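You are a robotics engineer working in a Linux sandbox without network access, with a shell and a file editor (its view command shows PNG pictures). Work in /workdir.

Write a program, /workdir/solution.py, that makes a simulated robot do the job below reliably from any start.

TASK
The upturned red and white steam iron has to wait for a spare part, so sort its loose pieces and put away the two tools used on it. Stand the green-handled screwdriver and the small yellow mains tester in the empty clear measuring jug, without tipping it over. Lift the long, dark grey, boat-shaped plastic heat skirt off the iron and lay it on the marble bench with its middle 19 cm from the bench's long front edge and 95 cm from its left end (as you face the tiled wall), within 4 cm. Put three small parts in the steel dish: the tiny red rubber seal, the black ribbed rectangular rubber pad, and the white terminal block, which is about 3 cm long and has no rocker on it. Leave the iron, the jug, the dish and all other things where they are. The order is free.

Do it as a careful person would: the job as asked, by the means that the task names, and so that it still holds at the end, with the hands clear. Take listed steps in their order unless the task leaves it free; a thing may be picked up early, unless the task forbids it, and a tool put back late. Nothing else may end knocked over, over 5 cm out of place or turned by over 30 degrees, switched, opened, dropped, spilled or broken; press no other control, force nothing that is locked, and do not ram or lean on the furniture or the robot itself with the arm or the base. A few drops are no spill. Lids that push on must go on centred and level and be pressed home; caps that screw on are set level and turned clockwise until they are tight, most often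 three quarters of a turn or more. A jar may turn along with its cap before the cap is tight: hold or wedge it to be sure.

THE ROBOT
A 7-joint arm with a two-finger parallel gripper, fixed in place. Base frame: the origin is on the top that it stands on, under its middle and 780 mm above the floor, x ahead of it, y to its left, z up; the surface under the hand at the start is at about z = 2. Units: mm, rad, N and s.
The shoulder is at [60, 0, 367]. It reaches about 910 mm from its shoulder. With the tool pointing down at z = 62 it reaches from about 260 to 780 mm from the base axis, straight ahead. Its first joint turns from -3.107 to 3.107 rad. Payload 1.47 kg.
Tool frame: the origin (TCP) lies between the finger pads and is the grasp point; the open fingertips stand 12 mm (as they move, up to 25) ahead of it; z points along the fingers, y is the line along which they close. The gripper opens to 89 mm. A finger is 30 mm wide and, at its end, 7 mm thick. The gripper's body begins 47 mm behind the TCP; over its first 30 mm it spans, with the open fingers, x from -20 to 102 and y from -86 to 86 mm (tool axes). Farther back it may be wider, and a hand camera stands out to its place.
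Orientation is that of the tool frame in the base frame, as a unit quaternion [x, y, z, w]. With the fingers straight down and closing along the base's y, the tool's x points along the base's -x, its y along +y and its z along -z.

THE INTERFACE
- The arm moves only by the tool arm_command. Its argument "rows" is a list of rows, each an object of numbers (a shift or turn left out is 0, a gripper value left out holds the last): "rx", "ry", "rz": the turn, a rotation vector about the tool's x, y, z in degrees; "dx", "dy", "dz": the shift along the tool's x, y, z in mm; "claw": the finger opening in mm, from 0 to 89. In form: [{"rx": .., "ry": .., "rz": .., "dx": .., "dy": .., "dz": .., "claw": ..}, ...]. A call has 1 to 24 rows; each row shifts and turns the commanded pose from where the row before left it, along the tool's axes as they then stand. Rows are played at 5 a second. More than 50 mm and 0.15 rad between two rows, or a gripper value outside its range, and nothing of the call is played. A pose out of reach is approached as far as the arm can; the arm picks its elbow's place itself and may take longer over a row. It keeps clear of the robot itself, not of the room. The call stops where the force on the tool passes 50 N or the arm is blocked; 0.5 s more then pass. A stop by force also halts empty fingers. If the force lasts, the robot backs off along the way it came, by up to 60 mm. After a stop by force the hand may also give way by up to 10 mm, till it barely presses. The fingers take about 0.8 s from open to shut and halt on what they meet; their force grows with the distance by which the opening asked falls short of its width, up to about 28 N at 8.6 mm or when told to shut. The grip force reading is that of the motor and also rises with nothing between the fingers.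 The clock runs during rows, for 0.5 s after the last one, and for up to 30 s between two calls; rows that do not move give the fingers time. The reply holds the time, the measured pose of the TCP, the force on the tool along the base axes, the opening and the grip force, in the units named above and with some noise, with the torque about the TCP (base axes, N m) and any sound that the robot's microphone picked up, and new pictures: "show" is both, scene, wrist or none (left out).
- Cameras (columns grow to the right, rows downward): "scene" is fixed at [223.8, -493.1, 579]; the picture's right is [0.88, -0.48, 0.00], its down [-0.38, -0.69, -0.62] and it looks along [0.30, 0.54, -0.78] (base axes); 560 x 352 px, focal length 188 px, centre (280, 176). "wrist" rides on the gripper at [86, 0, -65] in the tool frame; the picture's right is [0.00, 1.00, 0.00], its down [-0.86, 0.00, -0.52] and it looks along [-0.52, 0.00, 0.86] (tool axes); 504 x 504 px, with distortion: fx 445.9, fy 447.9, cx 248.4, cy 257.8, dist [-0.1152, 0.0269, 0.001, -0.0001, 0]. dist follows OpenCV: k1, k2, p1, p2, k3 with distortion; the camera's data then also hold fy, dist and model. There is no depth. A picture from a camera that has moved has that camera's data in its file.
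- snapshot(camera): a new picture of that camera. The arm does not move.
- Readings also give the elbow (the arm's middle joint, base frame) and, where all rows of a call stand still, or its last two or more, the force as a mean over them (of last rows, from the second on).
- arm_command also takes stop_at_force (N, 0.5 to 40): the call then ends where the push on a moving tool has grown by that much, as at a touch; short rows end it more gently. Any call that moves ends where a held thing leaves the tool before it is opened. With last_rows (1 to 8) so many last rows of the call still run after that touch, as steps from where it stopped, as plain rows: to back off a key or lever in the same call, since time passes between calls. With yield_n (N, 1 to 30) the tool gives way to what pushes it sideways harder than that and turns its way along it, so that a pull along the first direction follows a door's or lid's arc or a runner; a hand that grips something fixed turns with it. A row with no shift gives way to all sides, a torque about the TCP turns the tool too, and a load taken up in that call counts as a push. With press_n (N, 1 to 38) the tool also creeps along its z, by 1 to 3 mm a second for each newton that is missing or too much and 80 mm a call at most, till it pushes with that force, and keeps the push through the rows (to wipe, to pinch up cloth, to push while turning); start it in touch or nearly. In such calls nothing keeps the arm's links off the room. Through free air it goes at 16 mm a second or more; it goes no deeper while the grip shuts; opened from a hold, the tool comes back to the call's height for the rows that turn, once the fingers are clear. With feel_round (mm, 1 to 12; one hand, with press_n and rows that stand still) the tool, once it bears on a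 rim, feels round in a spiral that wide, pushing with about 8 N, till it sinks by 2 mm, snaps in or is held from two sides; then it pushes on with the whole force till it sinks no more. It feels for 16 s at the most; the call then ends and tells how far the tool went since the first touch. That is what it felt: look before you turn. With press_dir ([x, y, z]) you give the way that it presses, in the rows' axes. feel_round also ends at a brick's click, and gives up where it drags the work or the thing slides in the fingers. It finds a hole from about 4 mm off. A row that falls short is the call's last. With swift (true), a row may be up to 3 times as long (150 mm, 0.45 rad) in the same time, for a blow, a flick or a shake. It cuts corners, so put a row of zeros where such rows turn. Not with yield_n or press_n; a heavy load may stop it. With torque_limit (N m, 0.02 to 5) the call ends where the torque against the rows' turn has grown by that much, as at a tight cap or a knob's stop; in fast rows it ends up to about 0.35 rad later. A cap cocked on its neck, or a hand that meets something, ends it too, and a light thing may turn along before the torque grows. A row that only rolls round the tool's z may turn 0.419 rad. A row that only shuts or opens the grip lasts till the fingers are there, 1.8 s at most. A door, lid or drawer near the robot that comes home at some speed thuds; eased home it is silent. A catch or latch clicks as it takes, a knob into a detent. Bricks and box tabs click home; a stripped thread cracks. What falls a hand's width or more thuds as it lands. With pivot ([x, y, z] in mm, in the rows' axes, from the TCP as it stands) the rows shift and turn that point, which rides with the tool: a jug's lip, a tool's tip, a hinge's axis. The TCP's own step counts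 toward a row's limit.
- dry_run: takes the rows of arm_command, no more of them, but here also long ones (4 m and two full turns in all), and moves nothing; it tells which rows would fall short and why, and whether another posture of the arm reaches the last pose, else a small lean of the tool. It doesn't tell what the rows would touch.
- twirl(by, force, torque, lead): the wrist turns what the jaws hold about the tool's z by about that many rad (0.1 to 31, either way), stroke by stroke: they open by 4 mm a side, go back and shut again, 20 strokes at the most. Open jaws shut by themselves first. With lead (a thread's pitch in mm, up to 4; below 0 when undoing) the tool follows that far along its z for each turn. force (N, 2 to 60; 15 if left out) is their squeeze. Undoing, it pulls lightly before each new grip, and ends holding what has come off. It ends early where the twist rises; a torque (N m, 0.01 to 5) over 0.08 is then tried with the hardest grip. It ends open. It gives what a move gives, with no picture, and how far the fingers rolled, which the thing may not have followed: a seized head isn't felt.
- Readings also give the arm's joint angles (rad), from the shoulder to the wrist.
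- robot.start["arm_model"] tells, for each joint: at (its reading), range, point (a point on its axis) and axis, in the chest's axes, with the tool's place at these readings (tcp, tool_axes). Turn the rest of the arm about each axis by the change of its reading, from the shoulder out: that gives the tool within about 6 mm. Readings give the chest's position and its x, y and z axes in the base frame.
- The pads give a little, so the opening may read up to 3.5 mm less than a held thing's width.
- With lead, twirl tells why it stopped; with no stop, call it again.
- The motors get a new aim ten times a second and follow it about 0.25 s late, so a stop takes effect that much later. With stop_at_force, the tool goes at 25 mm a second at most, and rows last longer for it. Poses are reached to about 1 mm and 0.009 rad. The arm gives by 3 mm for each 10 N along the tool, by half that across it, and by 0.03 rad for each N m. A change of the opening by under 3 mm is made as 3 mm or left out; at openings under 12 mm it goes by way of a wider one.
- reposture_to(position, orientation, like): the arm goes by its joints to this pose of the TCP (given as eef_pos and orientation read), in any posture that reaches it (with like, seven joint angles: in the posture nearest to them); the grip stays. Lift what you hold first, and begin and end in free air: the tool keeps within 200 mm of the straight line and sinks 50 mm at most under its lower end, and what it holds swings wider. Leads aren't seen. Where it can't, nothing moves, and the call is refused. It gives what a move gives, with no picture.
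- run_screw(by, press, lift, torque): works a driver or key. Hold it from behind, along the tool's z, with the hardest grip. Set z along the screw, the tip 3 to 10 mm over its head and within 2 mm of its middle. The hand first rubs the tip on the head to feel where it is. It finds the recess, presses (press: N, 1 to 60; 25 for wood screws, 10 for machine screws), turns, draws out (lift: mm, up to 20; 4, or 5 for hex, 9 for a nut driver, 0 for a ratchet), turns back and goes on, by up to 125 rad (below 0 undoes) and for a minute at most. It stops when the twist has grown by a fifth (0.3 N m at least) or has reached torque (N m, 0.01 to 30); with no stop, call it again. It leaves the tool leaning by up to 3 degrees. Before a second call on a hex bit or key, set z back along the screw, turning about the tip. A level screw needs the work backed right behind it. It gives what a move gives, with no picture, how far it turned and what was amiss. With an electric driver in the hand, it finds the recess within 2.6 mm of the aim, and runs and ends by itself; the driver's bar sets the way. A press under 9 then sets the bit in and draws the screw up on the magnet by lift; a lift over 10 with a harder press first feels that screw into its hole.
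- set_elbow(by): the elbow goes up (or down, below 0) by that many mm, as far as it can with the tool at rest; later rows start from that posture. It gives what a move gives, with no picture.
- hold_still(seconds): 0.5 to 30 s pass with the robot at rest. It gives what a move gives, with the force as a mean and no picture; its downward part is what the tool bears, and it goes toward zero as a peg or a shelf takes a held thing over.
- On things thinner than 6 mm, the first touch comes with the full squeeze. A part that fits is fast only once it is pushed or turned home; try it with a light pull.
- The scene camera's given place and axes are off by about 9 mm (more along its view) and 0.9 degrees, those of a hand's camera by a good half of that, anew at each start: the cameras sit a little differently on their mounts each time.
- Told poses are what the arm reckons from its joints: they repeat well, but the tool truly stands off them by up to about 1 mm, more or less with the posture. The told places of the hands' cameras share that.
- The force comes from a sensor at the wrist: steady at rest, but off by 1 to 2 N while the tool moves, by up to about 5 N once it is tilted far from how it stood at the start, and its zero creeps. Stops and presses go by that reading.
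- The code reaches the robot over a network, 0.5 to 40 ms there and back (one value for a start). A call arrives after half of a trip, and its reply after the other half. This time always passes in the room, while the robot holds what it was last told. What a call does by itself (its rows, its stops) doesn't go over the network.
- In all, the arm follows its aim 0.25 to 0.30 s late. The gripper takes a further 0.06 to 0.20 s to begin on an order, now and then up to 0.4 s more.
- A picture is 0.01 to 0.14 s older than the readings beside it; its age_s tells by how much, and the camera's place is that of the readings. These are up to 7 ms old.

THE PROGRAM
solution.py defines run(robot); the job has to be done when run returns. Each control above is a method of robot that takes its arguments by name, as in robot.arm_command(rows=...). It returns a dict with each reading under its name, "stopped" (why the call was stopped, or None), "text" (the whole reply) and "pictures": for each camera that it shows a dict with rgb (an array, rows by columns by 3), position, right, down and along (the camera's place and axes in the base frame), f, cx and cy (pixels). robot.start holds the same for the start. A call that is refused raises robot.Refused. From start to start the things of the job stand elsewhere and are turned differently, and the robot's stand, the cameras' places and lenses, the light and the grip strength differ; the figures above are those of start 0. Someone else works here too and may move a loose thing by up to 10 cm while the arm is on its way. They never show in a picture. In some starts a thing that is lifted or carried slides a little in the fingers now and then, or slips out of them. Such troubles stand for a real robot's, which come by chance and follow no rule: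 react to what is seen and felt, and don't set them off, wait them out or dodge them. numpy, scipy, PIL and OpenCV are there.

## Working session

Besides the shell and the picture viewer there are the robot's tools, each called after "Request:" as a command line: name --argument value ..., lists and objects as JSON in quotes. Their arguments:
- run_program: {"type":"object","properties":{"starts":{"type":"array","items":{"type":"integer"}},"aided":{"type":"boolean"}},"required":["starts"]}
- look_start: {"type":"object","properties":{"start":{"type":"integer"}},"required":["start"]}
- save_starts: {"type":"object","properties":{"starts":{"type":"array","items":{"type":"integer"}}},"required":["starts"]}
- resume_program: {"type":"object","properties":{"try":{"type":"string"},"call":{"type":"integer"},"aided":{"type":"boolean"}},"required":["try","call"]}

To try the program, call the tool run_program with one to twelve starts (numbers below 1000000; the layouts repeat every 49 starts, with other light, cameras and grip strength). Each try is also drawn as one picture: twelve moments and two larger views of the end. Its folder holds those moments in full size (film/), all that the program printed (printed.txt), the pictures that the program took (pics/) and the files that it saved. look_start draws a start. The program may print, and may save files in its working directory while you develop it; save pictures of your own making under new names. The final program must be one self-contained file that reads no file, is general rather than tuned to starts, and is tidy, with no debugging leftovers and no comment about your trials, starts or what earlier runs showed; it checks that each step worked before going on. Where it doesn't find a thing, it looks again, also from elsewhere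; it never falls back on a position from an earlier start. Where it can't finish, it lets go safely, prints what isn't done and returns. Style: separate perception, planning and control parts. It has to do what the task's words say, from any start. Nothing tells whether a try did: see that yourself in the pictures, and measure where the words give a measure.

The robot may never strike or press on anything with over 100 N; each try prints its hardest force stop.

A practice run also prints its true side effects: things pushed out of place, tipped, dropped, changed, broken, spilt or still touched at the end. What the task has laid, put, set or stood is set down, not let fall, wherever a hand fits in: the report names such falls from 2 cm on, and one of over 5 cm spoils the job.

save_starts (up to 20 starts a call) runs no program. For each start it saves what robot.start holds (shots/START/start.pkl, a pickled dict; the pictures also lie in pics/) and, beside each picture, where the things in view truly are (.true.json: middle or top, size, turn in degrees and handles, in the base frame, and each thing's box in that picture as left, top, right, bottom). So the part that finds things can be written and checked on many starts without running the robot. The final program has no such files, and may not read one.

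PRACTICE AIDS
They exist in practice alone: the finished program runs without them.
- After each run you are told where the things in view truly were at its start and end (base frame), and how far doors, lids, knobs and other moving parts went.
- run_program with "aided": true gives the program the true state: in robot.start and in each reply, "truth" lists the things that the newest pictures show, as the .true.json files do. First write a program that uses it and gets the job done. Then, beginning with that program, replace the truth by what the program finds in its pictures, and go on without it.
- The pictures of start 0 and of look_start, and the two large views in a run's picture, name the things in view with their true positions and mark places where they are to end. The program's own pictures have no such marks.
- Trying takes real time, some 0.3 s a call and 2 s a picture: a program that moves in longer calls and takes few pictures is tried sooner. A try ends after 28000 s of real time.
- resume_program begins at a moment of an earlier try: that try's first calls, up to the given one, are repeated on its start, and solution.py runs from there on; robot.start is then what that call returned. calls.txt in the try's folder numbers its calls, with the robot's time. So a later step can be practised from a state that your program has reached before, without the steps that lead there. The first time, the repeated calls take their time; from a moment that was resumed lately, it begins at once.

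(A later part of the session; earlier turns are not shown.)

```bash
cd /workdir/dev/parts; cat 05_models.py 30_things.py
```

```text
# ======================================================================================
# The hand and the things of the job, as shapes in their own frames
# ======================================================================================

HAND_CAMERA = Pose(np.array([86.0, 0.0, -65.0]), frame_from([-0.516, 0, 0.8566], [0, 1.0, 0]))
FINGER_WIDTH = 30.0
WIDE_OPEN = 89.0
MAT_TOP = 2.0


def fingertip_reach(opening):
    """How far the fingertips stand ahead of the TCP; they swing forward as they close."""
    return float(np.interp(opening, [0, 15, 30, 45, 60, 75, 89], [25, 25, 24.3, 22.8, 20.4, 16.8, 12]))


def box(x, y, z):
    """A box from its spans along the three axes: (pose of its middle, half sizes)."""
    spans = np.array([x, y, z], float)
    return Pose(spans.mean(1), np.eye(3)), np.abs(spans[:, 1] - spans[:, 0]) / 2


def finger_boxes(opening):
    tip, half = fingertip_reach(opening), opening / 2
    return [box((-15, 15), (side * half, side * (half + thick)), (tip - back, tip - front))
            for side in (-1, 1) for thick, front, back in ((7, 0, 10), (13, 10, 46))]


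def palm_boxes(opening):
    knuckle = 56 + opening / 3
    slant = turn([0, -31 * DEG, 0])
    return [box((-10, 10), (-opening / 2 - 28, opening / 2 + 28), (-36, fingertip_reach(opening) - 48)),
            box((-9, 9), (-knuckle, knuckle), (-60 - opening / 3, -34 - opening / 6)),
            box((-26, 26), (-49, 49), (-85, -47)),
            box((-38, 38), (-52, 52), (-185, -85)),
            box((-58, -30), (-18, 18), (-122, -82)),
            (Pose(np.array([89.0, 0, -83]), slant), np.array([15.0, 22, 15])),
            box((30, 80), (-12, 12), (-120, -82))]


@dataclass(frozen=True)
class Part:
    """A small part: a block of this length, width and height, with its origin under its middle."""
    name: str
    colour: str
    size: tuple
    round: bool = False
    look_from = 270.0

    @property
    def middle(self):
        return self.size[2] / 2 * UP

    def boxes(self, size=None):
        length, width, height = size or self.size
        return [box((-length / 2, length / 2), (-width / 2, width / 2), (0, height))]

    def corners(self, size=None):
        length, width, height = size or self.size
        plan = ([length / 2 * heading(a * DEG)[:2] for a in range(0, 360, 30)] if self.round else
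                [(a * (length / 2 - c), b * (width / 2 - 1 + c)) for a in (-1, 1) for b in (-1, 1) for c in (0, 1)])
        return np.array([(x, y, z) for x, y in plan for z in (0, height)])


@dataclass(frozen=True)
class Tool:
    """A hand tool along its own x, from the handle's end (the origin) to the tip."""
    name: str
    colour: str
    length: float
    handle: tuple       # (place along the tool, radius) of the coloured part
    grip_at: float
    leans: tuple
    look_from = 330.0

    @property
    def middle(self):
        return np.array([0.35 * self.length, 0, 0])

    @property
    def coloured(self):
        return self.handle[-1][0]

    @property
    def radius(self):
        return max(r for _, r in self.handle)

    def boxes(self, size=None):
        thick, r = max(x for x, r in self.handle if r > 0.7 * self.radius), self.radius
        return [box((0, thick), (-r, r), (-r, r)), box((thick, self.length), (-3, 3), (-3, 3))]

    def corners(self):
        """Points round the coloured part as it lies on the ground."""
        return np.array([(x, r * np.cos(a), self.radius + r * np.sin(a))
                         for x, r in self.handle for a in np.arange(0, 360, 30) * DEG])


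@dataclass(frozen=True)
class Body:
    """A larger thing, with its origin under its middle."""
    name: str
    height: float
    radius: float
    look_from: float
    shape: tuple

    @property
    def middle(self):
        return 0.7 * self.height * UP

    def boxes(self, size=None):
        return [box(*spans) for spans in self.shape]


SEAL = Part("red rubber seal", "red", (13.4, 13.4, 7.0), round=True)
BLOCK = Part("white terminal block", "white", (26.0, 17.0, 11.0))
PAD = Part("black rubber pad", "black", (80.0, 36.0, 12.0))
TESTER = Tool("yellow mains tester", "yellow", 131.0, ((0, 6), (3, 6.7), (48, 6.7), (78, 5.5), (106, 3)),
              17.0, (35, 30, 40, 25, 45, 20))
SCREWDRIVER = Tool("green screwdriver", "green", 231.0, ((0, 9), (5, 14.5), (70, 14.5), (102, 14), (107, 11)),
                   45.0, (30, 20, 40, 10, 0))

DISH_RIM, DISH_HEIGHT, DISH_FLOOR, DISH_FLOOR_HEIGHT = 74.5, 42.0, 62.0, 14.0
JUG_RIM, JUG_FLOOR, JUG_HEIGHT = 59.5, 47.0, 145.0
JUG_SPOUT, JUG_HANDLE = 73.0, 100.0

# The skirt: origin under the middle of its length, x toward the nose, z up out of its tray.
SKIRT_OUTLINE = np.array([
    (-121, 0, 5), (-121, 52, 5), (-111, 58, 12), (-95, 61, 12), (-75, 62.5, 12), (-47, 63.5, 12),
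    (-27, 63, 12), (0, 61, 5), (25, 55.5, 5), (46, 50, 5), (73, 40, 5), (84, 36, 14), (105, 24.5, 15),
    (122, 13.5, 17), (127.5, 0, 17), (122, -13, 17), (95, -29.5, 15), (74, -40, 14), (45, -51.5, 14),
    (19, -58.5, 14), (0, -61, 14), (-23, -63.5, 14), (-49, -64, 14), (-75, -63.5, 14), (-99, -62, 14),
    (-111, -60, 14), (-121, -53, 5)], float)
SKIRT_RINGS = ((35.3, 2.0, 2, 10.7), (44.0, -12.8, 2, 6.7), (-52.5, 4.5, 2, 8.8), (-70.3, -5.3, 4, 7.5),
               (101.5, 0.3, 6, 10.2), (-88.7, 19.8, 7, 4.0), (-88.7, -20.3, 7, 4.0))
SKIRT_FLOOR = 2.5

DISH = Body("steel dish", DISH_HEIGHT, DISH_RIM, 290.0, ())
JUG = Body("measuring jug", JUG_HEIGHT, JUG_RIM, 310.0, ())
SKIRT = Body("heat skirt", 18.0, 128.0, 350.0,
             (((-127, 20), (-64, 64), (0, 18)), ((20, 75), (-56, 56), (0, 18)), ((75, 127), (-38, 38), (0, 20))))

PARTS, TOOLS = (PAD, BLOCK, SEAL), (TESTER, SCREWDRIVER)
WORK_DEPTH = 900.0      # the hand goes no farther than this from the front edge toward the wall
SKIRT_FROM_FRONT, SKIRT_FROM_LEFT, SKIRT_TOLERANCE = 190.0, 950.0, 40.0


def vessel_for(thing):
    return DISH if thing in PARTS else JUG if thing in TOOLS else None


def ring(radius, z, spacing=6.0):
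    angles = np.linspace(0, 2 * np.pi, max(6, int(2 * np.pi * radius / spacing)), endpoint=False)
    return np.column_stack([radius * np.cos(angles), radius * np.sin(angles), np.full(len(angles), z)])


def box_points(boxes, spacing=8.0):
    """Points all over the faces of the boxes."""
    out = []
    for pose, half in boxes:
        ticks = [np.linspace(-h, h, int(2 * h / spacing) + 2) for h in half]
        grid = np.stack(np.meshgrid(*ticks), -1).reshape(-1, 3)
        out.append(pose(grid[(np.abs(grid) >= half - 1e-6).any(1)]))
    return np.vstack(out)


def placed(pose, boxes):
    return [(pose * own, half) for own, half in boxes]


# The robot's own base plate and column, and the mast behind them.
BASE_PLATE = box_points([box((-125, 150), (-125, 225), (0, 100))], 20)
COLUMN = np.vstack([ring(62, z, 20) + [60, 0, 0] for z in range(100, 440, 20)])
MAST = np.array([-95.0, 180.0])


def dish_points(pose):
    return pose(np.vstack([ring(np.interp(z, [DISH_FLOOR_HEIGHT, DISH_HEIGHT], [DISH_FLOOR + 2, DISH_RIM]), z)
                           for z in np.linspace(4, DISH_HEIGHT, 6)]))


def jug_points(pose):
    wall = [ring(np.interp(z, [0, JUG_HEIGHT], [JUG_FLOOR, JUG_RIM]), z) for z in np.linspace(5, JUG_HEIGHT, 11)]
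    extras = box_points([box((JUG_RIM, JUG_HANDLE), (-11, 11), (30, 136)),
                         box((-JUG_SPOUT, -JUG_RIM), (-14, 14), (130, JUG_HEIGHT))], 12)
    return pose(np.vstack(wall + [extras]))


# ======================================================================================
# Perception: things known by their colour and silhouette
# ======================================================================================

@dataclass
class Sighting:
    """Where a thing seems to lie; a misfit below 1 is a fair match."""
    pose: Pose
    misfit: float
    size: tuple = None


def colour_strength(view, colour):
    """An image that is high where the colour is, and the levels at which to cut it."""
    red, green, blue = np.moveaxis(view.smooth, 2, 0)
    if colour == "red":
        return (red - np.maximum(green, blue)) / (red + 25), (0.16, 0.25, 0.34)
    if colour == "yellow":
        return (np.minimum(red, 1.2 * green) - blue) / (np.maximum(red, green) + 25), (0.26, 0.38, 0.5)
    if colour == "green":
        return (green - np.maximum(red, 0.9 * blue)) / (green + 25), (0.1, 0.17, 0.26)
    if colour == "white":
        return np.minimum(red, green), (58, 75, 100, 130, 165, 200)
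    return -view.light, (-135, -110, -85, -62)


def blobs(view, colour, least=10):
    """The patches of a colour, as (pixels of the outline, area, whether the whole patch is in view)."""
    strength, levels = colour_strength(view, colour)
    for level in levels:
        mask = ((strength > level) & view.clear).astype(np.uint8)
        if colour in ("yellow", "green"):
            mask = cv2.morphologyEx(mask, cv2.MORPH_CLOSE, np.ones((5, 5), np.uint8))
        contours, tree = cv2.findContours(mask, cv2.RETR_CCOMP, cv2.CHAIN_APPROX_NONE)
        for contour, (_, _, _, parent) in zip(contours, tree[0] if contours else []):
            area = cv2.contourArea(contour)
            if parent < 0 and area >= least:
                yield contour[:, 0].astype(float), area, bool(view.contains(contour[:, 0]).all())


COMPASS = np.array([heading(a)[:2] for a in np.arange(0, 360, 10) * DEG])


def fit_silhouette(view, outline, corners, ground):
    """Lay a convex shape on the ground so that it casts the outline; gives a Sighting."""
    middle = (corners.max(0) + corners.min(0)) / 2
    level, eye = ground + middle[2], view.pose.p
    seen = view.on_plane(outline, level)
    centre = (seen.max(0) + seen.min(0)) / 2
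    reach = ((seen - centre)[:, :2] @ COMPASS.T).max(0)

    def fit(yaws):
        turned = Rotation.from_rotvec(yaws[:, None] * UP).as_matrix() @ (corners - middle).T
        points = turned.transpose(0, 2, 1) + centre
        cast = eye + (points - eye) * (eye[2] - level) / (eye[2] - points[..., 2:])
        miss = reach - ((cast - centre)[..., :2] @ COMPASS.T).max(1)
        shift, swell = 2 * miss @ COMPASS / len(COMPASS), miss.mean(1)
        rest = (miss - shift @ COMPASS.T).std(1)
        best = rest.argmin()
        return yaws[best], shift[best], swell[best], rest[best]

    yaw = fit(np.arange(0, 360, 5) * DEG)[0]
    yaw, shift, swell, rest = fit(yaw + np.arange(-4, 4.1, 0.5) * DEG)
    grain, span = view.grain(centre), np.ptp(corners[:, 0])
    misfit = np.hypot(rest / (0.5 + 0.35 * grain + 0.012 * span), swell / (1.2 + 1.3 * grain + 0.02 * span))
    pose = upright([*(centre[:2] + shift), ground], yaw)
    return Sighting(pose.shifted(-pose.R @ at_height(middle, 0)), float(misfit))


def sight_by_silhouette(view, colour, shapes, ground):
    """All patches of the colour that one of the shapes (corner points by size) explains."""
    found = []
    span = max(np.ptp(corners[:, 0]) for corners in shapes.values())
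    for outline, area, whole in blobs(view, colour):
        if not whole:
            continue
        hull = cv2.convexHull(outline.astype(np.float32))[:, 0]
        seen = view.on_plane(hull, ground)
        across = spatial.distance.pdist(seen).max()
        if not 0.6 * span < across < 1.5 * span + 12 or area < 0.55 * cv2.contourArea(hull):
            continue
        if view.grain(seen[0]) < 2.2:
            found += [replace(fit_silhouette(view, hull, corners, ground), size=size) for size, corners in shapes.items()]
    return found


def best_per_place(sightings, apart):
    out = []
    for sighting in sorted(sightings, key=lambda s: s.misfit):
        if all(flat_distance(sighting.pose.p, other.pose.p) > apart for other in out):
            out.append(sighting)
    return out


def sight_parts(view, part, ground):
    """Where the view may show a small part lying at the ground's height, best first."""
    length, width, height = part.size
    sizes = [part.size]
    if part is BLOCK:
        sizes += [(length, height, width), (width, height, length)]
    found = sight_by_silhouette(view, part.colour, {size: part.corners(size) for size in sizes}, ground)
    found = [replace(s, misfit=s.misfit + 0.25 * (s.size != part.size)) for s in found]
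    return best_per_place([s for s in found if s.misfit < 1], width)


def shaft_contrast(view, tool, pose):
    """How well a thin shaft stands out where the pose puts it."""
    along = np.linspace(tool.coloured + 6, tool.length - 6, 20)
    lines = np.array([[(x, y, 0) for x in along] for y in np.arange(-13, 13.1, 1.0)])
    points = pose(lines)
    shown = view.shows(points).all(0)
    if shown.sum() < 3:
        return 0.0
    profile = np.sqrt(view.sample(view.light, points))[:, shown]
    sides = (profile[:4].mean(0) + profile[-4:].mean(0)) / 2
    return float(np.median(np.abs(profile[7:-7] - sides).max(0) - np.abs(profile[:4].mean(0) - sides)))


def sight_tools(view, tool, ground):
    """Where the view may show a tool lying on the ground, best first."""
    found = []
    for sighting in sight_by_silhouette(view, tool.colour, {None: tool.corners()}, ground):
        pose = sighting.pose.shifted(tool.radius * UP)
        if tool.length > 2 * tool.coloured:
            pose = max(pose, pose * upright((tool.coloured, 0, 0), np.pi), key=lambda p: shaft_contrast(view, tool, p))
        found.append(replace(sighting, pose=pose))
    return best_per_place([s for s in found if s.misfit < 1], tool.length)


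# ======================================================================================
# Perception: things known by their edges
# ======================================================================================

def edge_field(light, blur):
    """Edge strength and direction as doubled-angle vectors, so that either polarity counts alike."""
    root = cv2.GaussianBlur(np.sqrt(light + 8), (0, 0), blur)
    gy, gx = np.gradient(root)
    usual = 1.6 * cv2.GaussianBlur(gx * gx + gy * gy, (0, 0), 3 * blur + 1) + (0.07 / blur) ** 2
    field_ = np.dstack([gx * gx - gy * gy, 2 * gx * gy]) / usual[..., None]
    return cv2.GaussianBlur(field_, (0, 0), 0.5 + 0.6 * blur)


def doubled_normals(tangents):
    x, y = np.moveaxis(unit(tangents[..., :2] + 1e-9), -1, 0)
    return np.stack([y * y - x * x, -2 * x * y], -1)


class Outline:
    """The edges of a thing in its own frame, as short pieces that are matched to the pictures' edges."""

    def __init__(self, curves, yaws=(0,), spacing=5.0):
        points, tangents = [], []
        for curve in curves:
            run = np.r_[0, np.cumsum(np.linalg.norm(np.diff(curve, axis=0), axis=1))]
            marks = np.linspace(0, run[-1], max(3, int(run[-1] / spacing)) + 1)
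            line = np.column_stack([np.interp(marks, run, column) for column in np.transpose(curve)])
            points.append((line[1:] + line[:-1]) / 2)
            tangents.append(unit(np.diff(line, axis=0)))
        self.points, self.tangents = np.vstack(points), np.vstack(tangents)
        self.yaws = np.array(yaws) * DEG
        self.radius = float(np.linalg.norm(self.points[:, :2], axis=1).max())

    def search(self, views, chart, ground, most=3):
        """The best few poses on the chart for the thing standing at the ground's height, with their scores."""
        half = int(self.radius / chart.step) + 2
        layers = [np.flatnonzero(np.round(self.points[:, 2] / 40) == level)
                  for level in np.unique(np.round(self.points[:, 2] / 40))]
        fields = [self._from_above(views, chart, ground + self.points[layer, 2].mean()) for layer in layers]
        best, best_yaw = np.full(chart.shape, -1.0), np.zeros(chart.shape)
        for yaw in self.yaws:
            own = chart.frame.R.T @ turn(UP * yaw)
            cells = np.round((self.points @ own.T)[:, :2] / chart.step).astype(int) + half
            normals = doubled_normals(self.tangents @ own.T) / len(cells)
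            score = 0
            for (layer, field_), axis in itertools.product(zip(layers, fields), (0, 1)):
                kernel = np.zeros((2 * half + 1,) * 2, np.float32)
                np.add.at(kernel, (cells[layer, 1], cells[layer, 0]), normals[layer, axis])
                score = score + cv2.filter2D(field_[axis], -1, kernel, borderType=cv2.BORDER_CONSTANT)
            best_yaw[score > best] = yaw
            best = np.maximum(best, score)
        rows, cols = np.nonzero(best == ndimage.maximum_filter(best, half // 2 + 1))
        peaks = sorted(zip(rows, cols), key=lambda cell: -best[cell])[:most]
        return [(float(best[cell]), upright(chart.ground[cell] + ground * UP, best_yaw[cell])) for cell in peaks]

    @staticmethod
    def _from_above(views, chart, z):
        total, count = np.zeros((2,) + chart.shape, np.float32), np.zeros(chart.shape, np.float32)
        for view in views:
            pixels = view.project(chart.at(z))
            shown = ndimage.binary_erosion(view.contains(pixels), iterations=2, border_value=1)
            if shown.any():
                blur = 0.4 * chart.step / view.grain(chart.at(z)[shown].mean(0))
                above = read_at(cv2.GaussianBlur(view.light, (0, 0), blur), pixels)
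                total += np.moveaxis(edge_field(above, 0.9), 2, 0) * shown
                count += shown
        return total / np.maximum(count, 1)

    def score(self, pose, views, blur=1.0, need=0.75):
        """The mean edge strength along the outline; what is out of view counts as none below the needed share."""
        points, ahead = pose(self.points), pose(self.points + self.tangents)
        total = shown = 0.0
        for view in views:
            if blur not in view.edge_fields:
                view.edge_fields[blur] = edge_field(view.light, blur)
            pixels = view.project(points)
            inside = view.contains(pixels)
            strength = (read_at(view.edge_fields[blur], pixels) * doubled_normals(view.project(ahead) - pixels)).sum(1)
            total, shown = total + strength[inside].sum(), shown + inside.sum()
        return float(total / max(shown, need * len(points)))

    def refine(self, pose, views, free="xy", need=0.75):
        """The nearby pose that fits best, and its score. Free are shifts "xyz", tilts "ab" and the turn "c"."""
        steps = np.array([1.0, 1.0, 2.0] + [1.5 / self.radius] * 3) * [axis in free for axis in "xyzabc"]
        index = np.flatnonzero(steps)

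        def moved(x):
            change = np.zeros(6)
            change[index] = x * steps[index]
            return Pose(pose.p + change[:3], turn(change[3:]) @ pose.R)

        x, scale = np.zeros(len(index)), np.mean([view.grain(pose.p) for view in views])
        for blur in (3.0, 1.0):
            simplex = x + np.vstack([np.zeros(len(x)), 1.2 * blur * scale * np.eye(len(x))])
            x = optimize.minimize(lambda x: -self.score(moved(x), views, blur, need), x, method="Nelder-Mead",
                                  options={"initial_simplex": simplex, "xatol": 0.15, "fatol": 2e-3}).x
        return self.score(moved(x), views, 1.0, need), moved(x)


def arc(x, y, z, radius, first=0, last=360):
    return np.array([radius * heading(a) + (x, y, z) for a in np.linspace(first, last, 48) * DEG])


def rectangle(length, width, z):
    return np.array([(a * length / 2, b * width / 2, z) for a, b in ((1, 1), (-1, 1), (-1, -1), (1, -1), (1, 1))])


DISH_EDGES = Outline([arc(0, 0, DISH_HEIGHT, DISH_RIM), arc(0, 0, DISH_FLOOR_HEIGHT, DISH_FLOOR)])
JUG_BODY_EDGES = Outline([arc(0, 0, JUG_HEIGHT, JUG_RIM), arc(0, 0, 3, JUG_FLOOR)])
JUG_EDGES = Outline([arc(0, 0, JUG_HEIGHT, JUG_RIM, -135, 135), arc(0, 0, 3, JUG_FLOOR),
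                     [JUG_RIM * heading(135 * DEG) + JUG_HEIGHT * UP, (-JUG_SPOUT + 3, 9, JUG_HEIGHT),
                      (-JUG_SPOUT, 0, JUG_HEIGHT), (-JUG_SPOUT + 3, -9, JUG_HEIGHT),
                      JUG_RIM * heading(-135 * DEG) + JUG_HEIGHT * UP]]
                    + [[(JUG_RIM + 2, y, 134), (JUG_HANDLE - 8, y, 132)] for y in (-10, 10)])
SKIRT_EDGES = Outline([np.vstack([SKIRT_OUTLINE, SKIRT_OUTLINE[:1]])] + [arc(*r) for r in SKIRT_RINGS], range(0, 360, 4))
PAD_EDGES = Outline([rectangle(*PAD.size)] + [[(x, -17, 11), (x, 17, 11)] for x in (-24, -8, 8, 24)], range(0, 180, 5), 2.5)
BLOCK_EDGES = Outline([rectangle(*BLOCK.size)] + [arc(x, 0, 11, 2.1) for x in (-6, 6)], range(0, 180, 8), 1.2)
```

```bash
cd /workdir/dev/parts; cat 35_scene.py 50_plan.py
```

```text
# ======================================================================================
# Perception: the scene as a whole
# ======================================================================================

EDGES = {DISH: (DISH_EDGES, 0.45), JUG: (JUG_BODY_EDGES, 0.3), SKIRT: (SKIRT_EDGES, 0.38),
         PAD: (PAD_EDGES, 0.42), BLOCK: (BLOCK_EDGES, 0.45)}
SKIRT_HEIGHTS = (150.0, 1.0, 120.0, 180.0, 80.0, 40.0)


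def is_dark(view, points):
    shown = view.shows(points)
    return shown.any() and np.percentile(view.sample(view.light, points)[shown], 35) < 125


def colour_share(view, colour, points):
    """The share of the visible points that have the colour."""
    strength, levels = colour_strength(view, colour)
    shown = view.shows(points)
    return float(np.mean(view.sample(strength, points)[shown] > levels[0])) if shown.sum() > 3 else 0.0


def patch_middle(view, colour, space):
    """The middle of all pixels of the colour within the outline that the points cast, or None."""
    strength, levels = colour_strength(view, colour)
    inside = view.covered_by([view.project(space)]) & view.clear
    rows, cols = np.nonzero(ndimage.binary_opening((strength > levels[0]) & inside))
    return (cols.mean(), rows.mean()) if len(rows) > 80 else None


class Scene:
    """Where the things of the job were last seen, and how to find them in new views."""

    def __init__(self):
        self.bench = None
        self.places = {}        # sightings from close up
        self.leads = {}         # rough sightings from wide views, likeliest first
        self.lost_at = {}
        self.stowed = {}        # sightings in the dish or the jug, as from its middle
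        self.iron = np.empty((0, 3))
        self.bumps = []         # where the hand met something unforeseen

    def note(self, thing, sighting):
        self.places[thing] = sighting
        for record in (self.leads, self.lost_at, self.stowed):
            record.pop(thing, None)
        if thing is SKIRT and sighting.pose.p[2] > 100 and not len(self.iron):
            self.iron = sighting.pose(box_points([box((-140, 135), (-75, 75), (30 - sighting.pose.p[2], -9))], 14))

    def stow(self, thing, sighting):
        self.lose(thing, sighting.pose(thing.middle))
        self.stowed[thing] = replace(sighting, pose=sighting.pose.shifted(-self.places[vessel_for(thing)].pose.p))

    def lose(self, thing, near):
        self.places.pop(thing, None)
        self.lost_at[thing] = near

    def best_guesses(self):
        return {**{thing: leads[0] for thing, leads in self.leads.items() if leads}, **self.places}

    def _distance_to(self, thing, point):
        guess = self.best_guesses().get(thing)
        return flat_distance(guess.pose.p, point) if guess else np.inf

    # ---- rough leads from wide views

    def gather_leads(self, thing, views):
        if isinstance(thing, Body):
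            chart = Chart(self.bench.edge, (-150, 0), (1000, WORK_DEPTH), 3.0)
            self.leads[thing] = [Sighting(pose, 1 - score) for score, pose in self._search(thing, views, chart)[:3]
                                 if score > EDGES[thing][1]]
            return
        found = [s for view in views for s in self._silhouettes(thing, view)]

        def support(sighting):
            centre = sighting.pose(thing.middle)
            agreeing = sum(1.2 - s.misfit for s in found if flat_distance(s.pose(thing.middle), centre) < 25)
            return agreeing / np.sqrt(1 + sum(view.shows(centre) for view in views))

        self.leads[thing] = sorted(best_per_place(found, 25), key=support, reverse=True)[:3]

    def _silhouettes(self, thing, view):
        found = (sight_tools if thing in TOOLS else sight_parts)(view, thing, MAT_TOP / 2)
        out = []
        for sighting in found:
            centre = sighting.pose(thing.middle)
            if thing in TOOLS or self._lies_free(view, thing, centre):
                eye, rise = view.pose.p, self.bench.ground(centre) - MAT_TOP / 2
                out.append(replace(sighting, pose=sighting.pose.shifted((eye - centre) * rise / (eye - centre)[2])))
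        return out

    def _lies_free(self, view, part, centre):
        """Whether a small thing seen there is on the mat or the marble, and not on something else."""
        if any(self._distance_to(vessel, centre) < 0.75 * vessel.radius for vessel in (DISH, JUG)):
            return False
        around = ring(0.6 * part.size[0] + 7, 0, 3) + at_height(centre, MAT_TOP)
        return self.bench.on_marble(centre) or view.sample(mat_coloured(view), around).mean() > 0.4

    def _search(self, thing, views, chart):
        outline, least = EDGES[thing]
        found = []
        for z in SKIRT_HEIGHTS if thing is SKIRT else (MAT_TOP,):
            for score, pose in outline.search(views, chart, z, most=4):
                if thing is JUG and self._distance_to(DISH, pose.p) < 110:
                    continue
                if thing is not SKIRT or any(is_dark(view, pose(ring(40, 3))) for view in views):
                    found.append((score, pose))
            if any(score > 1.25 * least for score, _ in found):
                break
        return sorted(found, key=lambda hit: -hit[0])

    # ---- exact places from close views

    def sight(self, thing, views, near):
        """The thing as close views taken round the point `near` show it, or None."""
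        if not isinstance(thing, Body):
            found = [s for view in views for s in self._silhouettes(thing, view)]
            found = [s for s in found if s.misfit < 0.8]
            if found or thing not in EDGES:
                return min(found, key=lambda s: s.misfit, default=None)
        outline, least = EDGES[thing]
        if thing in PARTS:
            hits = outline.search(views, Chart.around(near, 150, 0.8 if thing is BLOCK else 1.2), MAT_TOP / 2)
            hits = [(0, Pose(at_height(pose.p, self.bench.ground(pose.p)), pose.R)) for _, pose in hits
                    if self._lies_free(views[0], thing, pose.p)]
        else:
            hits = self._search(thing, views, Chart.around(near, 150 + outline.radius, 2.5))
        free = {DISH: "xy", JUG: "xy", SKIRT: "xyzabc"}.get(thing, "xyc")
        score, pose = max((outline.refine(pose, views, free) for _, pose in hits[:2]), key=lambda hit: hit[0],
                          default=(0, None))
        if score < least:
            return None
        if thing is JUG:
            pose = max((upright(pose.p, a * DEG) for a in range(0, 360, 6)), key=lambda p: JUG_EDGES.score(p, views))
            pose = JUG_EDGES.refine(pose, views, "xyc")[1]
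        return Sighting(pose, 1 - score, getattr(thing, "size", None))

    def follow_up(self, thing, view):
        """The thing as a view from the hovering hand shows it, if it is still about where it was."""
        old = self.places[thing]
        centre = old.pose(thing.middle)
        if not isinstance(thing, Body):
            for sighting in self._silhouettes(thing, view):
                if flat_distance(sighting.pose(thing.middle), centre) < 14:
                    return sighting
        if thing in EDGES:
            outline, least = (JUG_EDGES, EDGES[JUG][1]) if thing is JUG else EDGES[thing]
            score, pose = outline.refine(old.pose, [view], "xy" if thing in (DISH, JUG) else "xyc", need=0.25)
            return replace(old, pose=pose) if score > 0.7 * least and flat_distance(pose.p, old.pose.p) < 10 else None
        axis = np.linspace(0.1, 0.9, 20)[:, None] * [thing.coloured, 0, 0] if thing in TOOLS else ring(4, 7, 2)
        return old if colour_share(view, thing.colour, old.pose(axis)) > 0.8 else None

    def shows_well(self, thing, view):
        return view.shows(self.places[thing].pose(EDGES[thing][0].points)).mean() > 0.45

    # ---- checks of the result

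    def part_in_dish(self, part, view):
        """Whether the view shows the part in the dish; notes how it lies there."""
        dish = self.places[DISH].pose.p
        floor = dish + DISH_FLOOR_HEIGHT * UP

        def inside(sightings):
            return [s for s in sightings if flat_distance(s.pose.p, dish) < DISH_RIM - 0.4 * part.size[1]]

        found = inside(s for z in (0, 12) for s in sight_parts(view, part, floor[2] + z))
        if part in EDGES and not found:
            outline, least = EDGES[part]
            hits = outline.search([view], Chart.around(floor, DISH_RIM + 10, 0.8), floor[2])
            hits = [outline.refine(pose, [view], "xyc") for _, pose in hits]
            found = inside(Sighting(pose, 1 - score, part.size) for score, pose in hits if score > 0.85 * least)
        if found:
            self.stow(part, min(found, key=lambda s: s.misfit))
        return bool(found)

    def tool_in_jug(self, tool, views):
        """Whether two views show the tool standing in the jug, tip down; notes how it stands."""
        jug = self.places[JUG].pose.p
        space = jug + np.vstack([ring(JUG_FLOOR, 0), ring(JUG_RIM, JUG_HEIGHT), ring(0.5 * tool.length, tool.length)])
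        pixels = [patch_middle(view, tool.colour, space) for view in views]
        if len(views) < 2 or any(pixel is None for pixel in pixels):
            return False
        handle, miss = meeting_point([v.pose.p for v in views], [v.rays([p])[0] for v, p in zip(views, pixels)])
        from_tip = tool.length - 0.45 * tool.coloured
        cosine = min((handle[2] - jug[2]) / from_tip, 0.97)
        if miss > 15 or cosine < 0.5 or flat_distance(handle, jug) > JUG_RIM * max(1.0, from_tip / 130):
            return False
        up = cosine * UP + np.sqrt(1 - cosine ** 2) * unit(at_height(handle - jug, 0))
        self.stow(tool, Sighting(Pose(handle + up * (tool.length - from_tip), np.roll(frame_from(-up, UP), 1, axis=1)), 1.0))
        return True

    def skirt_error(self):
        """How far the skirt's middle lies from the asked place on the bench."""
        middle = self.bench.corner.inverse()(self.places[SKIRT].pose.p)
        return float(np.linalg.norm(middle - (SKIRT_FROM_LEFT, SKIRT_FROM_FRONT, 0)))

    # ---- what the hand has to keep clear of

    def contents(self, vessel):
        """Points on the things that are known to be in the dish or the jug."""
        at = self.places[vessel].pose.p
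        return np.vstack([np.empty((0, 3))] + [s.pose(box_points(thing.boxes(s.size), 5)) + at
                                               for thing, s in self.stowed.items() if vessel_for(thing) is vessel])

    def clouds(self, without=None, guessed=True):
        """Points on everything known but one thing; `guessed` includes the clutter, whose height is not measured."""
        if self.bench is None:
            return [np.vstack([ring(radius, 220, 30) for radius in range(220, 1000, 30)])]
        guesses = self.best_guesses()
        shapes = {thing: dish_points(s.pose) if thing is DISH else jug_points(s.pose) if thing is JUG
                  else s.pose(box_points(thing.boxes(s.size), 5)) for thing, s in guesses.items()}
        clutter = self.bench.clutter()
        for thing, points in shapes.items():
            if thing in (DISH, JUG):
                clutter = clutter[np.hypot(*(clutter - guesses[thing].pose.p).T[:2]) > thing.radius + 30]
            elif points[:, 2].max() < 60:
                clutter = clutter[spatial.cKDTree(points[:, :2]).query(clutter[:, :2])[0] > 9]
        if not guessed:
            clutter = clutter[clutter[:, 2] > 50]
        others = [points for thing, points in shapes.items() if thing is not without]
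        if JUG in self.places:
            jutting = self.contents(JUG)
            others.append(jutting[jutting[:, 2] > JUG_HEIGHT])
        return [clutter, self.bench.limits, self.iron] + others + (self.bumps if guessed else [])


# ======================================================================================
# Planning: views, grasps, set-downs and the routes between them
# ======================================================================================

TIP_CLEARANCE = -0.3     # the closed fingertips just brush the ground, for the deepest grip on flat things


@dataclass
class Reach:
    """A straight move of the hand from `hover` to `pose`, and the posture at its start."""
    cost: float
    pose: Pose
    hover: Pose
    opening: float
    width: float = 0.0
    load: list = field(default_factory=list)
    away: Pose = None
    q: np.ndarray = None


def pinch_pose(centre, closing, tilt, ground, height, width, opening, roll=0.0):
    """The hand with its lowest fingertip corner at the ground and `centre` between the pads.

    A positive tilt points the fingers toward the camera's side, which raises the camera.
    """
    forward = np.cross(closing, -UP)
    R = frame_from(np.sin(tilt) * forward - np.cos(tilt) * UP, forward)
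    sign, slant = (1.0 if tilt >= 0 else -1.0), max(abs(tilt), 1e-4)
    over = height - TIP_CLEARANCE
    far = min(over / np.tan(slant), FINGER_WIDTH / np.cos(slant) - over * np.tan(slant))
    corner = at_height(centre, ground + TIP_CLEARANCE) - sign * forward * (far - over * np.tan(slant)) / 2
    pose = Pose(corner - R @ [-sign * FINGER_WIDTH / 2, 0, fingertip_reach(width)], R)
    pivot, rolled = at_height(centre, ground + height / 2), turn(forward * roll)
    pose = Pose(pivot + rolled @ (pose.p - pivot), rolled @ R)
    bottom = lowest(placed(pose, finger_boxes(width) + finger_boxes(opening)))
    return pose.shifted(UP * (ground + TIP_CLEARANCE - bottom))


def backed_off(pose, distance):
    return pose.shifted(-distance * pose.R[:, 2])


def grasp(cost, hand, opening, width, lift=55.0):
    return Reach(cost, hand, backed_off(hand, 80), opening, width, away=hand.shifted(lift * UP))


def part_grasps(part, pose, size=None):
    """Ways to pinch a small part that lies at the pose, each with how little it is liked."""
    length, width, height = size or part.size
    yaw, ground = bearing(pose.R[:, 0]), pose.p[2]
    if length - width < 3:
        ways = [(0.0, yaw + a * DEG, length, 0.0) for a in range(0, 180, 15)]
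    else:
        ways = [(0.0, yaw + np.pi / 2, width, 0.0), (0.6 if length < 50 else 3.0, yaw, length, 0.0)]
        ways += [(1.5, yaw + np.pi / 2 + a * DEG, width + 7, 0.0) for a in (-14, 14)]
        if length > 50:
            ways += [(cost + 0.8, angle, span, slide) for cost, angle, span, _ in ways if span < 50
                     for slide in (-18, 18)]
    rolls = (0, -4, 4, -8, 8) if length > 50 else (0, -6, 6)
    tilts = range(-48, 49, 8) if height > 9 else range(-32, 33, 8)
    out = []
    for (cost, angle, span, slide), flip, tilt, roll, (tight, spare) in itertools.product(
            ways, (0, np.pi), tilts, rolls, ((0.0, 22), (1.0, 11))):
        if span * abs(np.sin(roll * DEG)) > 0.45 * height:
            continue
        opening = min(WIDE_OPEN, span + spare)
        hand = pinch_pose(pose([slide, 0, 0]), heading(angle + flip), tilt * DEG, ground, 0.85 * height,
                          span, opening, roll * DEG)
        square = abs(np.sin(2 * (angle - yaw))) < 0.1 or length - width < 3
        out.append(grasp(cost + tight + (tilt / 24) ** 2 + abs(roll) / 4, hand, opening, span if square else width))
    return out


def tool_grasps(tool, pose):
    """Ways to take a lying tool by its handle with the fingers slanted toward its tip."""
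    along = unit(at_height(pose.R[:, 0], 0))
    ground, width = pose.p[2] - tool.radius, 2 * tool.radius
    out = []
    for (rank, lean), side, (tight, spare) in itertools.product(enumerate(tool.leans), (1, -1), ((0, 22), (1, 12))):
        hand = pinch_pose(pose([tool.grip_at, 0, 0]), side * np.cross(along, UP), side * max(lean, 0.1) * DEG,
                          ground, tool.radius, width, width + spare)
        out.append(grasp(0.4 * rank + tight, hand, width + spare, width))
    return out


def skirt_grasps(pose):
    """Ways to pinch the skirt's tall side wall, near the balance point."""
    out = []
    for (cost, x), flip, tilt in itertools.product(((0, -12.0), (0.6, -33.0), (1.2, 9.0)), (1, -1), (0, -8, 8)):
        wall = SKIRT_OUTLINE[SKIRT_OUTLINE[:, 1] < -20][::-1]
        before, here, after = np.interp([x - 12, x, x + 12], wall[:, 0], wall[:, 1])
        normal = unit([-(after - before) / 24, 1, 0])
        hand = pose * pinch_pose([x, here + 4.5], flip * normal, tilt * DEG, SKIRT_FLOOR + 1.3, 10, 6, 28)
        out.append(grasp(cost + abs(tilt) / 6, hand, 28.0, 5.0, lift=40.0))
    return out


def correction(thing, planned, seen):
    """The small move that takes a thing from where it was thought to lie to where it is seen."""
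    if thing in PARTS:
        spin = 0.0 if thing.round else wrap(bearing(seen.R[:, 0]) - bearing(planned.R[:, 0]), np.pi)
        seen = Pose(seen.p, turn(UP * spin) @ planned.R)
    return seen * planned.inverse()


def dish_set_downs(part, held, width, dish, taken, size=None):
    """Ways to set a held part on the dish's floor, off the `taken` points and with room left for the rest."""
    load, opening = placed(held, part.boxes(size)), min(WIDE_OPEN, width + 9)
    corners, half = box_points(part.boxes(size), 40), np.array(size or part.size)[:2] / 2
    spots = dish.p + np.vstack([ring(r, DISH_FLOOR_HEIGHT + 1, 10) for r in (12, 22, 30, 38)])
    room = DISH_FLOOR + 2 - np.hypot(*(spots - dish.p).T[:2])
    if len(taken):
        room = np.minimum(room, spatial.cKDTree(taken[:, :2]).query(spots[:, :2])[0])
    out = []
    for spot, yaw in itertools.product(spots[room >= min(half[1], room.max())], np.arange(0, 360, 30) * DEG):
        goal = upright(spot, yaw)
        if np.hypot(*(goal(corners) - dish.p).T[:2]).max() > DISH_FLOOR - 4:
            continue
        hand = goal * held.inverse()
        crowd = max(0.0, 7 - gap_to_points(placed(hand, finger_boxes(opening) + load), taken)) ** 2 / 10
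        apart = np.linalg.norm(np.maximum(np.abs(goal.inverse()(spots)[:, :2]) - half, 0), axis=1)
        cramped = max(0.0, 32 - np.minimum(room, apart).max()) / 5 * (part is not PARTS[-1])
        out.append(Reach(crowd + cramped, hand, hand.shifted(UP * (DISH_HEIGHT - DISH_FLOOR_HEIGHT + 18)),
                         opening, width, load))
    return out


# How a tool may stand in the jug: how little that is liked, its tip's place along and across the way it leans,
# and how far out its top is. Let go close to the wall, a tool stays as steep as it was stood.
STANCES = {SCREWDRIVER: ((0, -2, 0, 39), (0.3, -20, 0, 39), (0.5, -8, 20, 38), (0.5, -8, -20, 38)),
           TESTER: ((0, 14, 0, 45.5), (0.6, 8, 0, 44), (1.6, 12, 0, 40), (3, -2, 0, 28), (4, -12, 0, 8))}


def jug_set_downs(tool, held, jug, taken):
    """Ways to stand a held tool tip down on the jug's floor, leaning toward the wall that will carry it."""
    load = placed(held, tool.boxes())
    tall = tool.length > JUG_HEIGHT
    out = []
    for (cost, foot, aside, top), azimuth in itertools.product(STANCES[tool], np.arange(0, 360, 30) * DEG):
        way = heading(azimuth)
        tip = jug.p + foot * way + aside * np.cross(UP, way) + 4 * UP
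        up = unit(jug.p + top * way + (4 + min(JUG_HEIGHT, tool.length)) * UP - tip)
        sweeps = (JUG_HEIGHT * up, JUG_HEIGHT * UP, -JUG_FLOOR * way)
        crowd = max(0.0, 14 - min(gap_to_segment(tip, tip + sweep, taken) for sweep in sweeps)) / 4
        toward_handle = max(0.0, way @ jug.R[:, 0]) if tall else 0.0
        for spin in np.arange(0, 360, 20) * DEG:
            hand = Pose(tip + up * tool.length, np.roll(frame_from(-up, heading(spin)), 1, axis=1)) * held.inverse()
            off_lean = 1 - way @ unit(at_height(hand.R[:, 2], 0) + 1e-6)
            if hand.R[2, 2] < 0.1:
                out.append(Reach(cost + crowd + 0.5 * off_lean + 0.3 * toward_handle, hand,
                                 hand.shifted(UP * (JUG_HEIGHT + 20)), 2 * tool.radius + 11, 2 * tool.radius, load,
                                 hand.shifted(-45 * hand.R[:, 2] + 25 * UP)))
    return out


def skirt_set_downs(held, corner):
    """Ways to lay the held skirt along the bench with its middle on the asked place."""
    load = placed(held, SKIRT.boxes())
    out = []
    for back, flip, skew in itertools.product((4, 12, 22), (0, np.pi), (0, -6, 6)):
        goal = corner * upright((SKIRT_FROM_LEFT, SKIRT_FROM_FRONT - back, 0.5), flip + skew * DEG)
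        hand = goal * held.inverse()
        reach_in = corner.inverse()(goal(SKIRT_OUTLINE))[:, 1].max() - SKIRT_FROM_FRONT
        out.append(Reach(back / 10 + max(0.0, reach_in - 60) / 4, hand, hand.shifted(60 * UP), 22.0, 5.0, load))
    return out


def camera_way(cost, eye, target, right):
    hand = Pose(eye, frame_from(target - eye, right)) * HAND_CAMERA.inverse()
    return Reach(cost, hand, hand, WIDE_OPEN)


def close_views(target, distance, shoulder, sway):
    """Ways to aim the hand camera at the target from above, swayed to one side by that many degrees."""
    outward = unit(at_height(target - shoulder, 0))
    out = []
    for (cost, lean), roll in itertools.product(((0, 6), (0.3, 15), (0.5, -6), (1.2, 24), (1.5, -16), (2.5, 33), (4, 42)),
                                                range(-180, 180, 30)):
        along = unit(np.tan(lean * DEG) * outward + np.tan(sway * DEG) * np.cross(UP, outward) - UP)
        out.append(camera_way(cost + abs(roll) / 180, target - distance * along, target,
                              heading(bearing(outward) + (roll - 90) * DEG)))
    return out


# Bearing, radius, lean and roll of the survey's views. Those that may be near the wall come last,
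# and the changing roll and lean let the camera's mount be worked out.
SURVEY_STOPS = ((20, 560, 2, 0), (-5, 560, 2, 15), (-30, 560, 2, -15), (-55, 560, 2, 0), (-80, 560, 2, 0),
                (-55, 510, -16, 35), (-20, 510, -16, -35), (15, 510, -16, 35), (50, 510, -16, -35),
                (66, 560, 2, 0), (42, 560, 2, 20))


def wide_view(shoulder, azimuth, radius, lean, roll):
    """The hand camera high over the bench, at that bearing and radius from the shoulder."""
    eye = at_height(shoulder + radius * heading(azimuth * DEG), 580)
    along = np.tan(lean * DEG) * heading(azimuth * DEG) - UP
    return camera_way(0.0, eye, eye + along, heading((azimuth + roll - 90) * DEG))


def corner_views(edge, shoulder, distance, swing):
    """Ways to look from in front of the bench at its front edge, that far to the left of the robot."""
    target = edge([-distance, 50, 0])
    out = []
    for extra, radius, roll in itertools.product((0, 12, 24, 36), (430, 380), (0, -25, 25, -50, 50)):
        eye = at_height(shoulder + radius * heading(bearing(edge.R[:, 0]) - (swing - extra) * DEG), 560)
        right = heading(bearing(target - eye) + (roll - 90) * DEG)
        out.append(camera_way(extra / 12 + abs(roll) / 40, eye, target, right))
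    return out


class Planner:
    """Picks among ways of reaching something, and finds a clear route there."""

    def __init__(self, kinematics):
        self.kinematics = kinematics

    @staticmethod
    def travel(a, b):
        return float(np.abs(a - b) @ [0.5, 0.3, 0.3, 0.3, 0.35, 0.25, 0.2])

    def choose(self, ways, obstacles, q_now, need=3.0, wish=12.0, most=3):
        """The best few ways that the arm can follow with at least the needed clearance."""
        ways = sorted((w for w in ways if self.kinematics.may_reach(w.pose)), key=lambda w: w.cost)
        good = []
        while ways and not (len(good) >= most and ways[0].cost > good[0].cost - 0.8):
            batch = []
            while ways and len(batch) < 40:
                way = ways.pop(0)
                gap = self.hand_gap(way, obstacles, need, wish)
                if gap >= need:
                    batch.append(replace(way, cost=way.cost + 3 * (1 - gap / wish) ** 2))
            good = sorted(good + self._with_postures(batch, obstacles, q_now), key=lambda w: w.cost)
        return good[:most]

    @staticmethod
    def hand_gap(way, obstacles, need, wish=12.0):
        steps = int(np.linalg.norm(way.hover.p - way.pose.p) / 18) + 1
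        gap = wish
        for share in np.linspace(0, 1, steps):
            gap = min(gap, obstacles.hand_gap(way.pose.toward(way.hover, share), way.opening, way.load, wish))
            if gap < need:
                return gap
        for share in (0.4, 1.0) if way.away is not None else ():
            gap = min(gap, obstacles.hand_gap(way.pose.toward(way.away, share), way.opening, (), wish))
        return gap

    def _with_postures(self, ways, obstacles, q_now):
        kinematics = self.kinematics
        pairs = [(way, q) for way, found in zip(ways, kinematics.postures([w.pose for w in ways])) for q in found]
        if not pairs:
            return []
        hovering, arrived = kinematics.descend([way.hover for way, _ in pairs], [q for _, q in pairs])
        out = []
        for (way, q), above, good in zip(pairs, hovering, arrived):
            if good and np.abs(above - q).max() < 1.0 and min(
                    obstacles.arm_gap(kinematics, q), obstacles.arm_gap(kinematics, above)) > 5:
                strain = max(kinematics.strain(q), kinematics.strain(above))
                out.append(replace(way, q=above, cost=way.cost + strain + 0.5 * self.travel(q_now, above)))
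        return out

    def route(self, start, goal, obstacles, opening, load=(), margin=14.0):
        """Postures from start to goal between which the arm may go by its joints, or None."""
        def gap(q):
            pose = self.kinematics.pose(q)
            floor = lowest(placed(pose, finger_boxes(opening) + list(load)))
            hand, arm = obstacles.hand_gap(pose, opening, load, margin), obstacles.arm_gap(self.kinematics, q)
            return pose.p, min(hand, arm + 8, floor)

        def roomy(q):
            """Clear by the margin, or by less only on the way out of or into a tight end."""
            p, room = gap(q)
            return room >= min([margin] + [own - 2 + 0.1 * np.linalg.norm(p - end) for end, own in ends])

        def clear(a, b):
            if (id(a), id(b)) not in verdicts:
                shares = np.linspace(0, 1, int(np.abs(a - b).max() / 0.05) + 2)
                verdicts[id(a), id(b)] = all(roomy(a + (b - a) * s) for s in sorted(shares, key=lambda s: abs(s - 0.5)))
            return verdicts[id(a), id(b)]

        ends, verdicts = [gap(start), gap(goal)], {}
        firsts, lasts = [start] + self._raised(start), [goal] + self._raised(goal)
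        for i, j in sorted(itertools.product(range(len(firsts)), range(len(lasts))), key=lambda ij: (max(ij), sum(ij))):
            stops = [start] + [firsts[i]] * (i > 0) + [lasts[j]] * (j > 0) + [goal]
            if all(clear(a, b) for a, b in zip(stops, stops[1:])):
                return stops
        return None

    def _raised(self, q):
        """The posture with the hand ever higher, and at last drawn in over the arm's own middle reach."""
        pose = self.kinematics.pose(q)
        outward = unit(at_height(pose.p - self.kinematics.shoulder, 0))
        middle = np.sign(480 - flat_distance(pose.p, self.kinematics.shoulder)) * outward
        poses = [pose.shifted(rise * (UP + 0.2 * middle)) for rise in (35, 80, 140, 220)]
        raised, arrived = self.kinematics.descend(poses, q)
        high = np.array([q[0] + q[2], -0.1, 0, 1.7, 0, 1.3, np.clip(q[6] + q[4], self.kinematics.low[6],
                                                                      self.kinematics.high[6])])
        return list(raised[arrived]) + [high]
```

```bash
cd /workdir; ls runs/017_start1 runs/017_start1/pics | head -30; sed -n 1,200p runs/017_start1/calls.txt | sed -n '60,100p' | cut -c1-220; cat dev/util.py | head -60
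```

```text
runs/017_start1:
calls.txt
film
film.png
log.pkl
pics
printed.txt
solution.py
trace.txt

runs/017_start1/pics:
000_scene.json
000_scene.png
000_wrist.json
000_wrist.png
006_wrist.json
006_wrist.png
008_wrist.json
008_wrist.png
012_wrist.json
012_wrist.png
014_wrist.json
014_wrist.png
017_wrist.json
017_wrist.png
022_wrist.json
022_wrist.png
027_wrist.json
027_wrist.png
032_wrist.json
60 77.8 s arm_command
61 78.8 s hold_still
62 80.3 s arm_command
63 81.9 s reposture_to
64 83.3 s reposture_to
65 84.6 s arm_command
66 84.7 s snapshot
67 86.9 s reposture_to
68 86.9 s snapshot
69 90.9 s reposture_to
70 92.3 s reposture_to
71 93.6 s arm_command
72 93.7 s snapshot
73 94.9 s arm_command
74 96.8 s arm_command
75 97.8 s arm_command
76 99.1 s arm_command
77 100.7 s reposture_to
78 102.1 s reposture_to
79 103.4 s arm_command
80 103.5 s snapshot
81 107.9 s reposture_to
82 109.5 s reposture_to
83 110.8 s arm_command
84 110.8 s snapshot
85 112.2 s arm_command
86 114.7 s arm_command
87 116.0 s arm_command
88 117.1 s arm_command
89 118.5 s arm_command
90 121.1 s reposture_to
91 123.1 s reposture_to
92 123.2 s snapshot
93 124.0 s arm_command
94 126.1 s arm_command
95 128.0 s arm_command
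96 129.1 s arm_command
97 130.2 s hold_still
98 131.5 s arm_command
99 133.2 s reposture_to
100 134.7 s reposture_to
import pickle, json, numpy as np, cv2
def load(s):
    return pickle.load(open(f'/workdir/shots/{s}/start.pkl','rb'))
def truth(s):
    T={}
    for c in ('scene','wrist'):
        for t in json.load(open(f'/workdir/shots/{s}/pics/000_{c}.true.json'))['things']:
            T.setdefault(t['name'],dict(t))
            if 'box' in t: T[t['name']]['box_'+c]=t['box']
    return T
def save(name,rgb):
    cv2.imwrite('/workdir/view/'+name,np.ascontiguousarray(rgb[:,:,::-1]))
def grid(ims,n):
    ims=list(ims)
    while len(ims)%n: ims.append(np.zeros_like(ims[0]))
    return np.vstack([np.hstack(ims[i:i+n]) for i in range(0,len(ims),n)])
def label(im,t):
    im=np.ascontiguousarray(im).copy(); cv2.putText(im,str(t),(5,20),0,0.7,(255,255,0),2); return im
def bench_frame(T):
    b=T['bench front strip']; a=np.radians(b['yaw']); R=np.array([[np.cos(a),-np.sin(a)],[np.sin(a),np.cos(a)]])
    return np.array(b['top'][:2]),R,b['yaw']
def log(run):
    import glob
    return pickle.load(open(glob.glob(f'/workdir/runs/{run}*/log.pkl')[0],'rb'))
def pic(r):
    return list(r['pictures'].values())[0]
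def up(im,k):
    return cv2.resize(np.ascontiguousarray(im),None,fx=k,fy=k,interpolation=cv2.INTER_CUBIC)
def parts(pat='[01]*'):
    import glob
    g={}
    src=''.join(open(f).read() for f in sorted(glob.glob('/workdir/dev/parts/'+pat+'.py')))
    import types,sys
    m=types.ModuleType('sol');sys.modules['sol']=m
    open('/tmp/sol_src.py','w').write(src)
    exec(compile(src,'/tmp/sol_src.py','exec'),m.__dict__)
    return m
def ortho(S,v,pose,xr,yr,res,z=0,ticks=20):
    xs=np.arange(xr[0],xr[1],res);ys=np.arange(yr[1],yr[0],-res);X,Y=np.meshgrid(xs,ys)
    P=pose(np.stack([X,Y,np.full_like(X,z)],-1));im=v.sample(v.rgb,P).copy()
    im=(255*(im/255.)**0.7).astype(np.uint8)
    if ticks:
      for x in range(int(np.ceil(xr[0]/ticks))*ticks,xr[1],ticks):
        for y in range(int(np.ceil(yr[0]/ticks))*ticks,yr[1],ticks):
            cv2.drawMarker(im,(int((x-xr[0])/res),int((yr[1]-y)/res)),(0,255,0) if x and y else (255,255,0),0,5)
    return im
def true_world(S,T):
    W={}
    def P(n,z,dyaw=0):
        t=T[n];return S.Pose(np.array([*t['centre'][:2],z],float),S.turn(S.UP*(t['yaw']+dyaw)*S.DEG))
    for n,k in (('red steam seal','seal'),('terminal block','block'),('black ribbed rubber pad','pad'),('steel parts dish','dish'),('iron heat skirt','skirt')):
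        if n in T: W[k]=P(n,T[n]['foot_top_z'][0])
    j=P('measuring jug',2);W['jug']=S.Pose(j([-14,0,0]),j.R)
    t=P('yellow mains tester',8.7,-90);W['tester']=S.Pose(t([-65.5,0,0]),t.R)
    t=P('green screwdriver',16.5,-90);W['driver']=S.Pose(t([-115.5,0,0]),t.R)
    b=T['bench front strip'];b=S.Pose(np.array(b['top'],float),S.turn(S.UP*b['yaw']*S.DEG));W['bench']=S.Pose(b([-1050,-130,0]),b.R)
    return W
def views_of(S,L,idx,mount=True):
    out=[]
    for i in idx:
```

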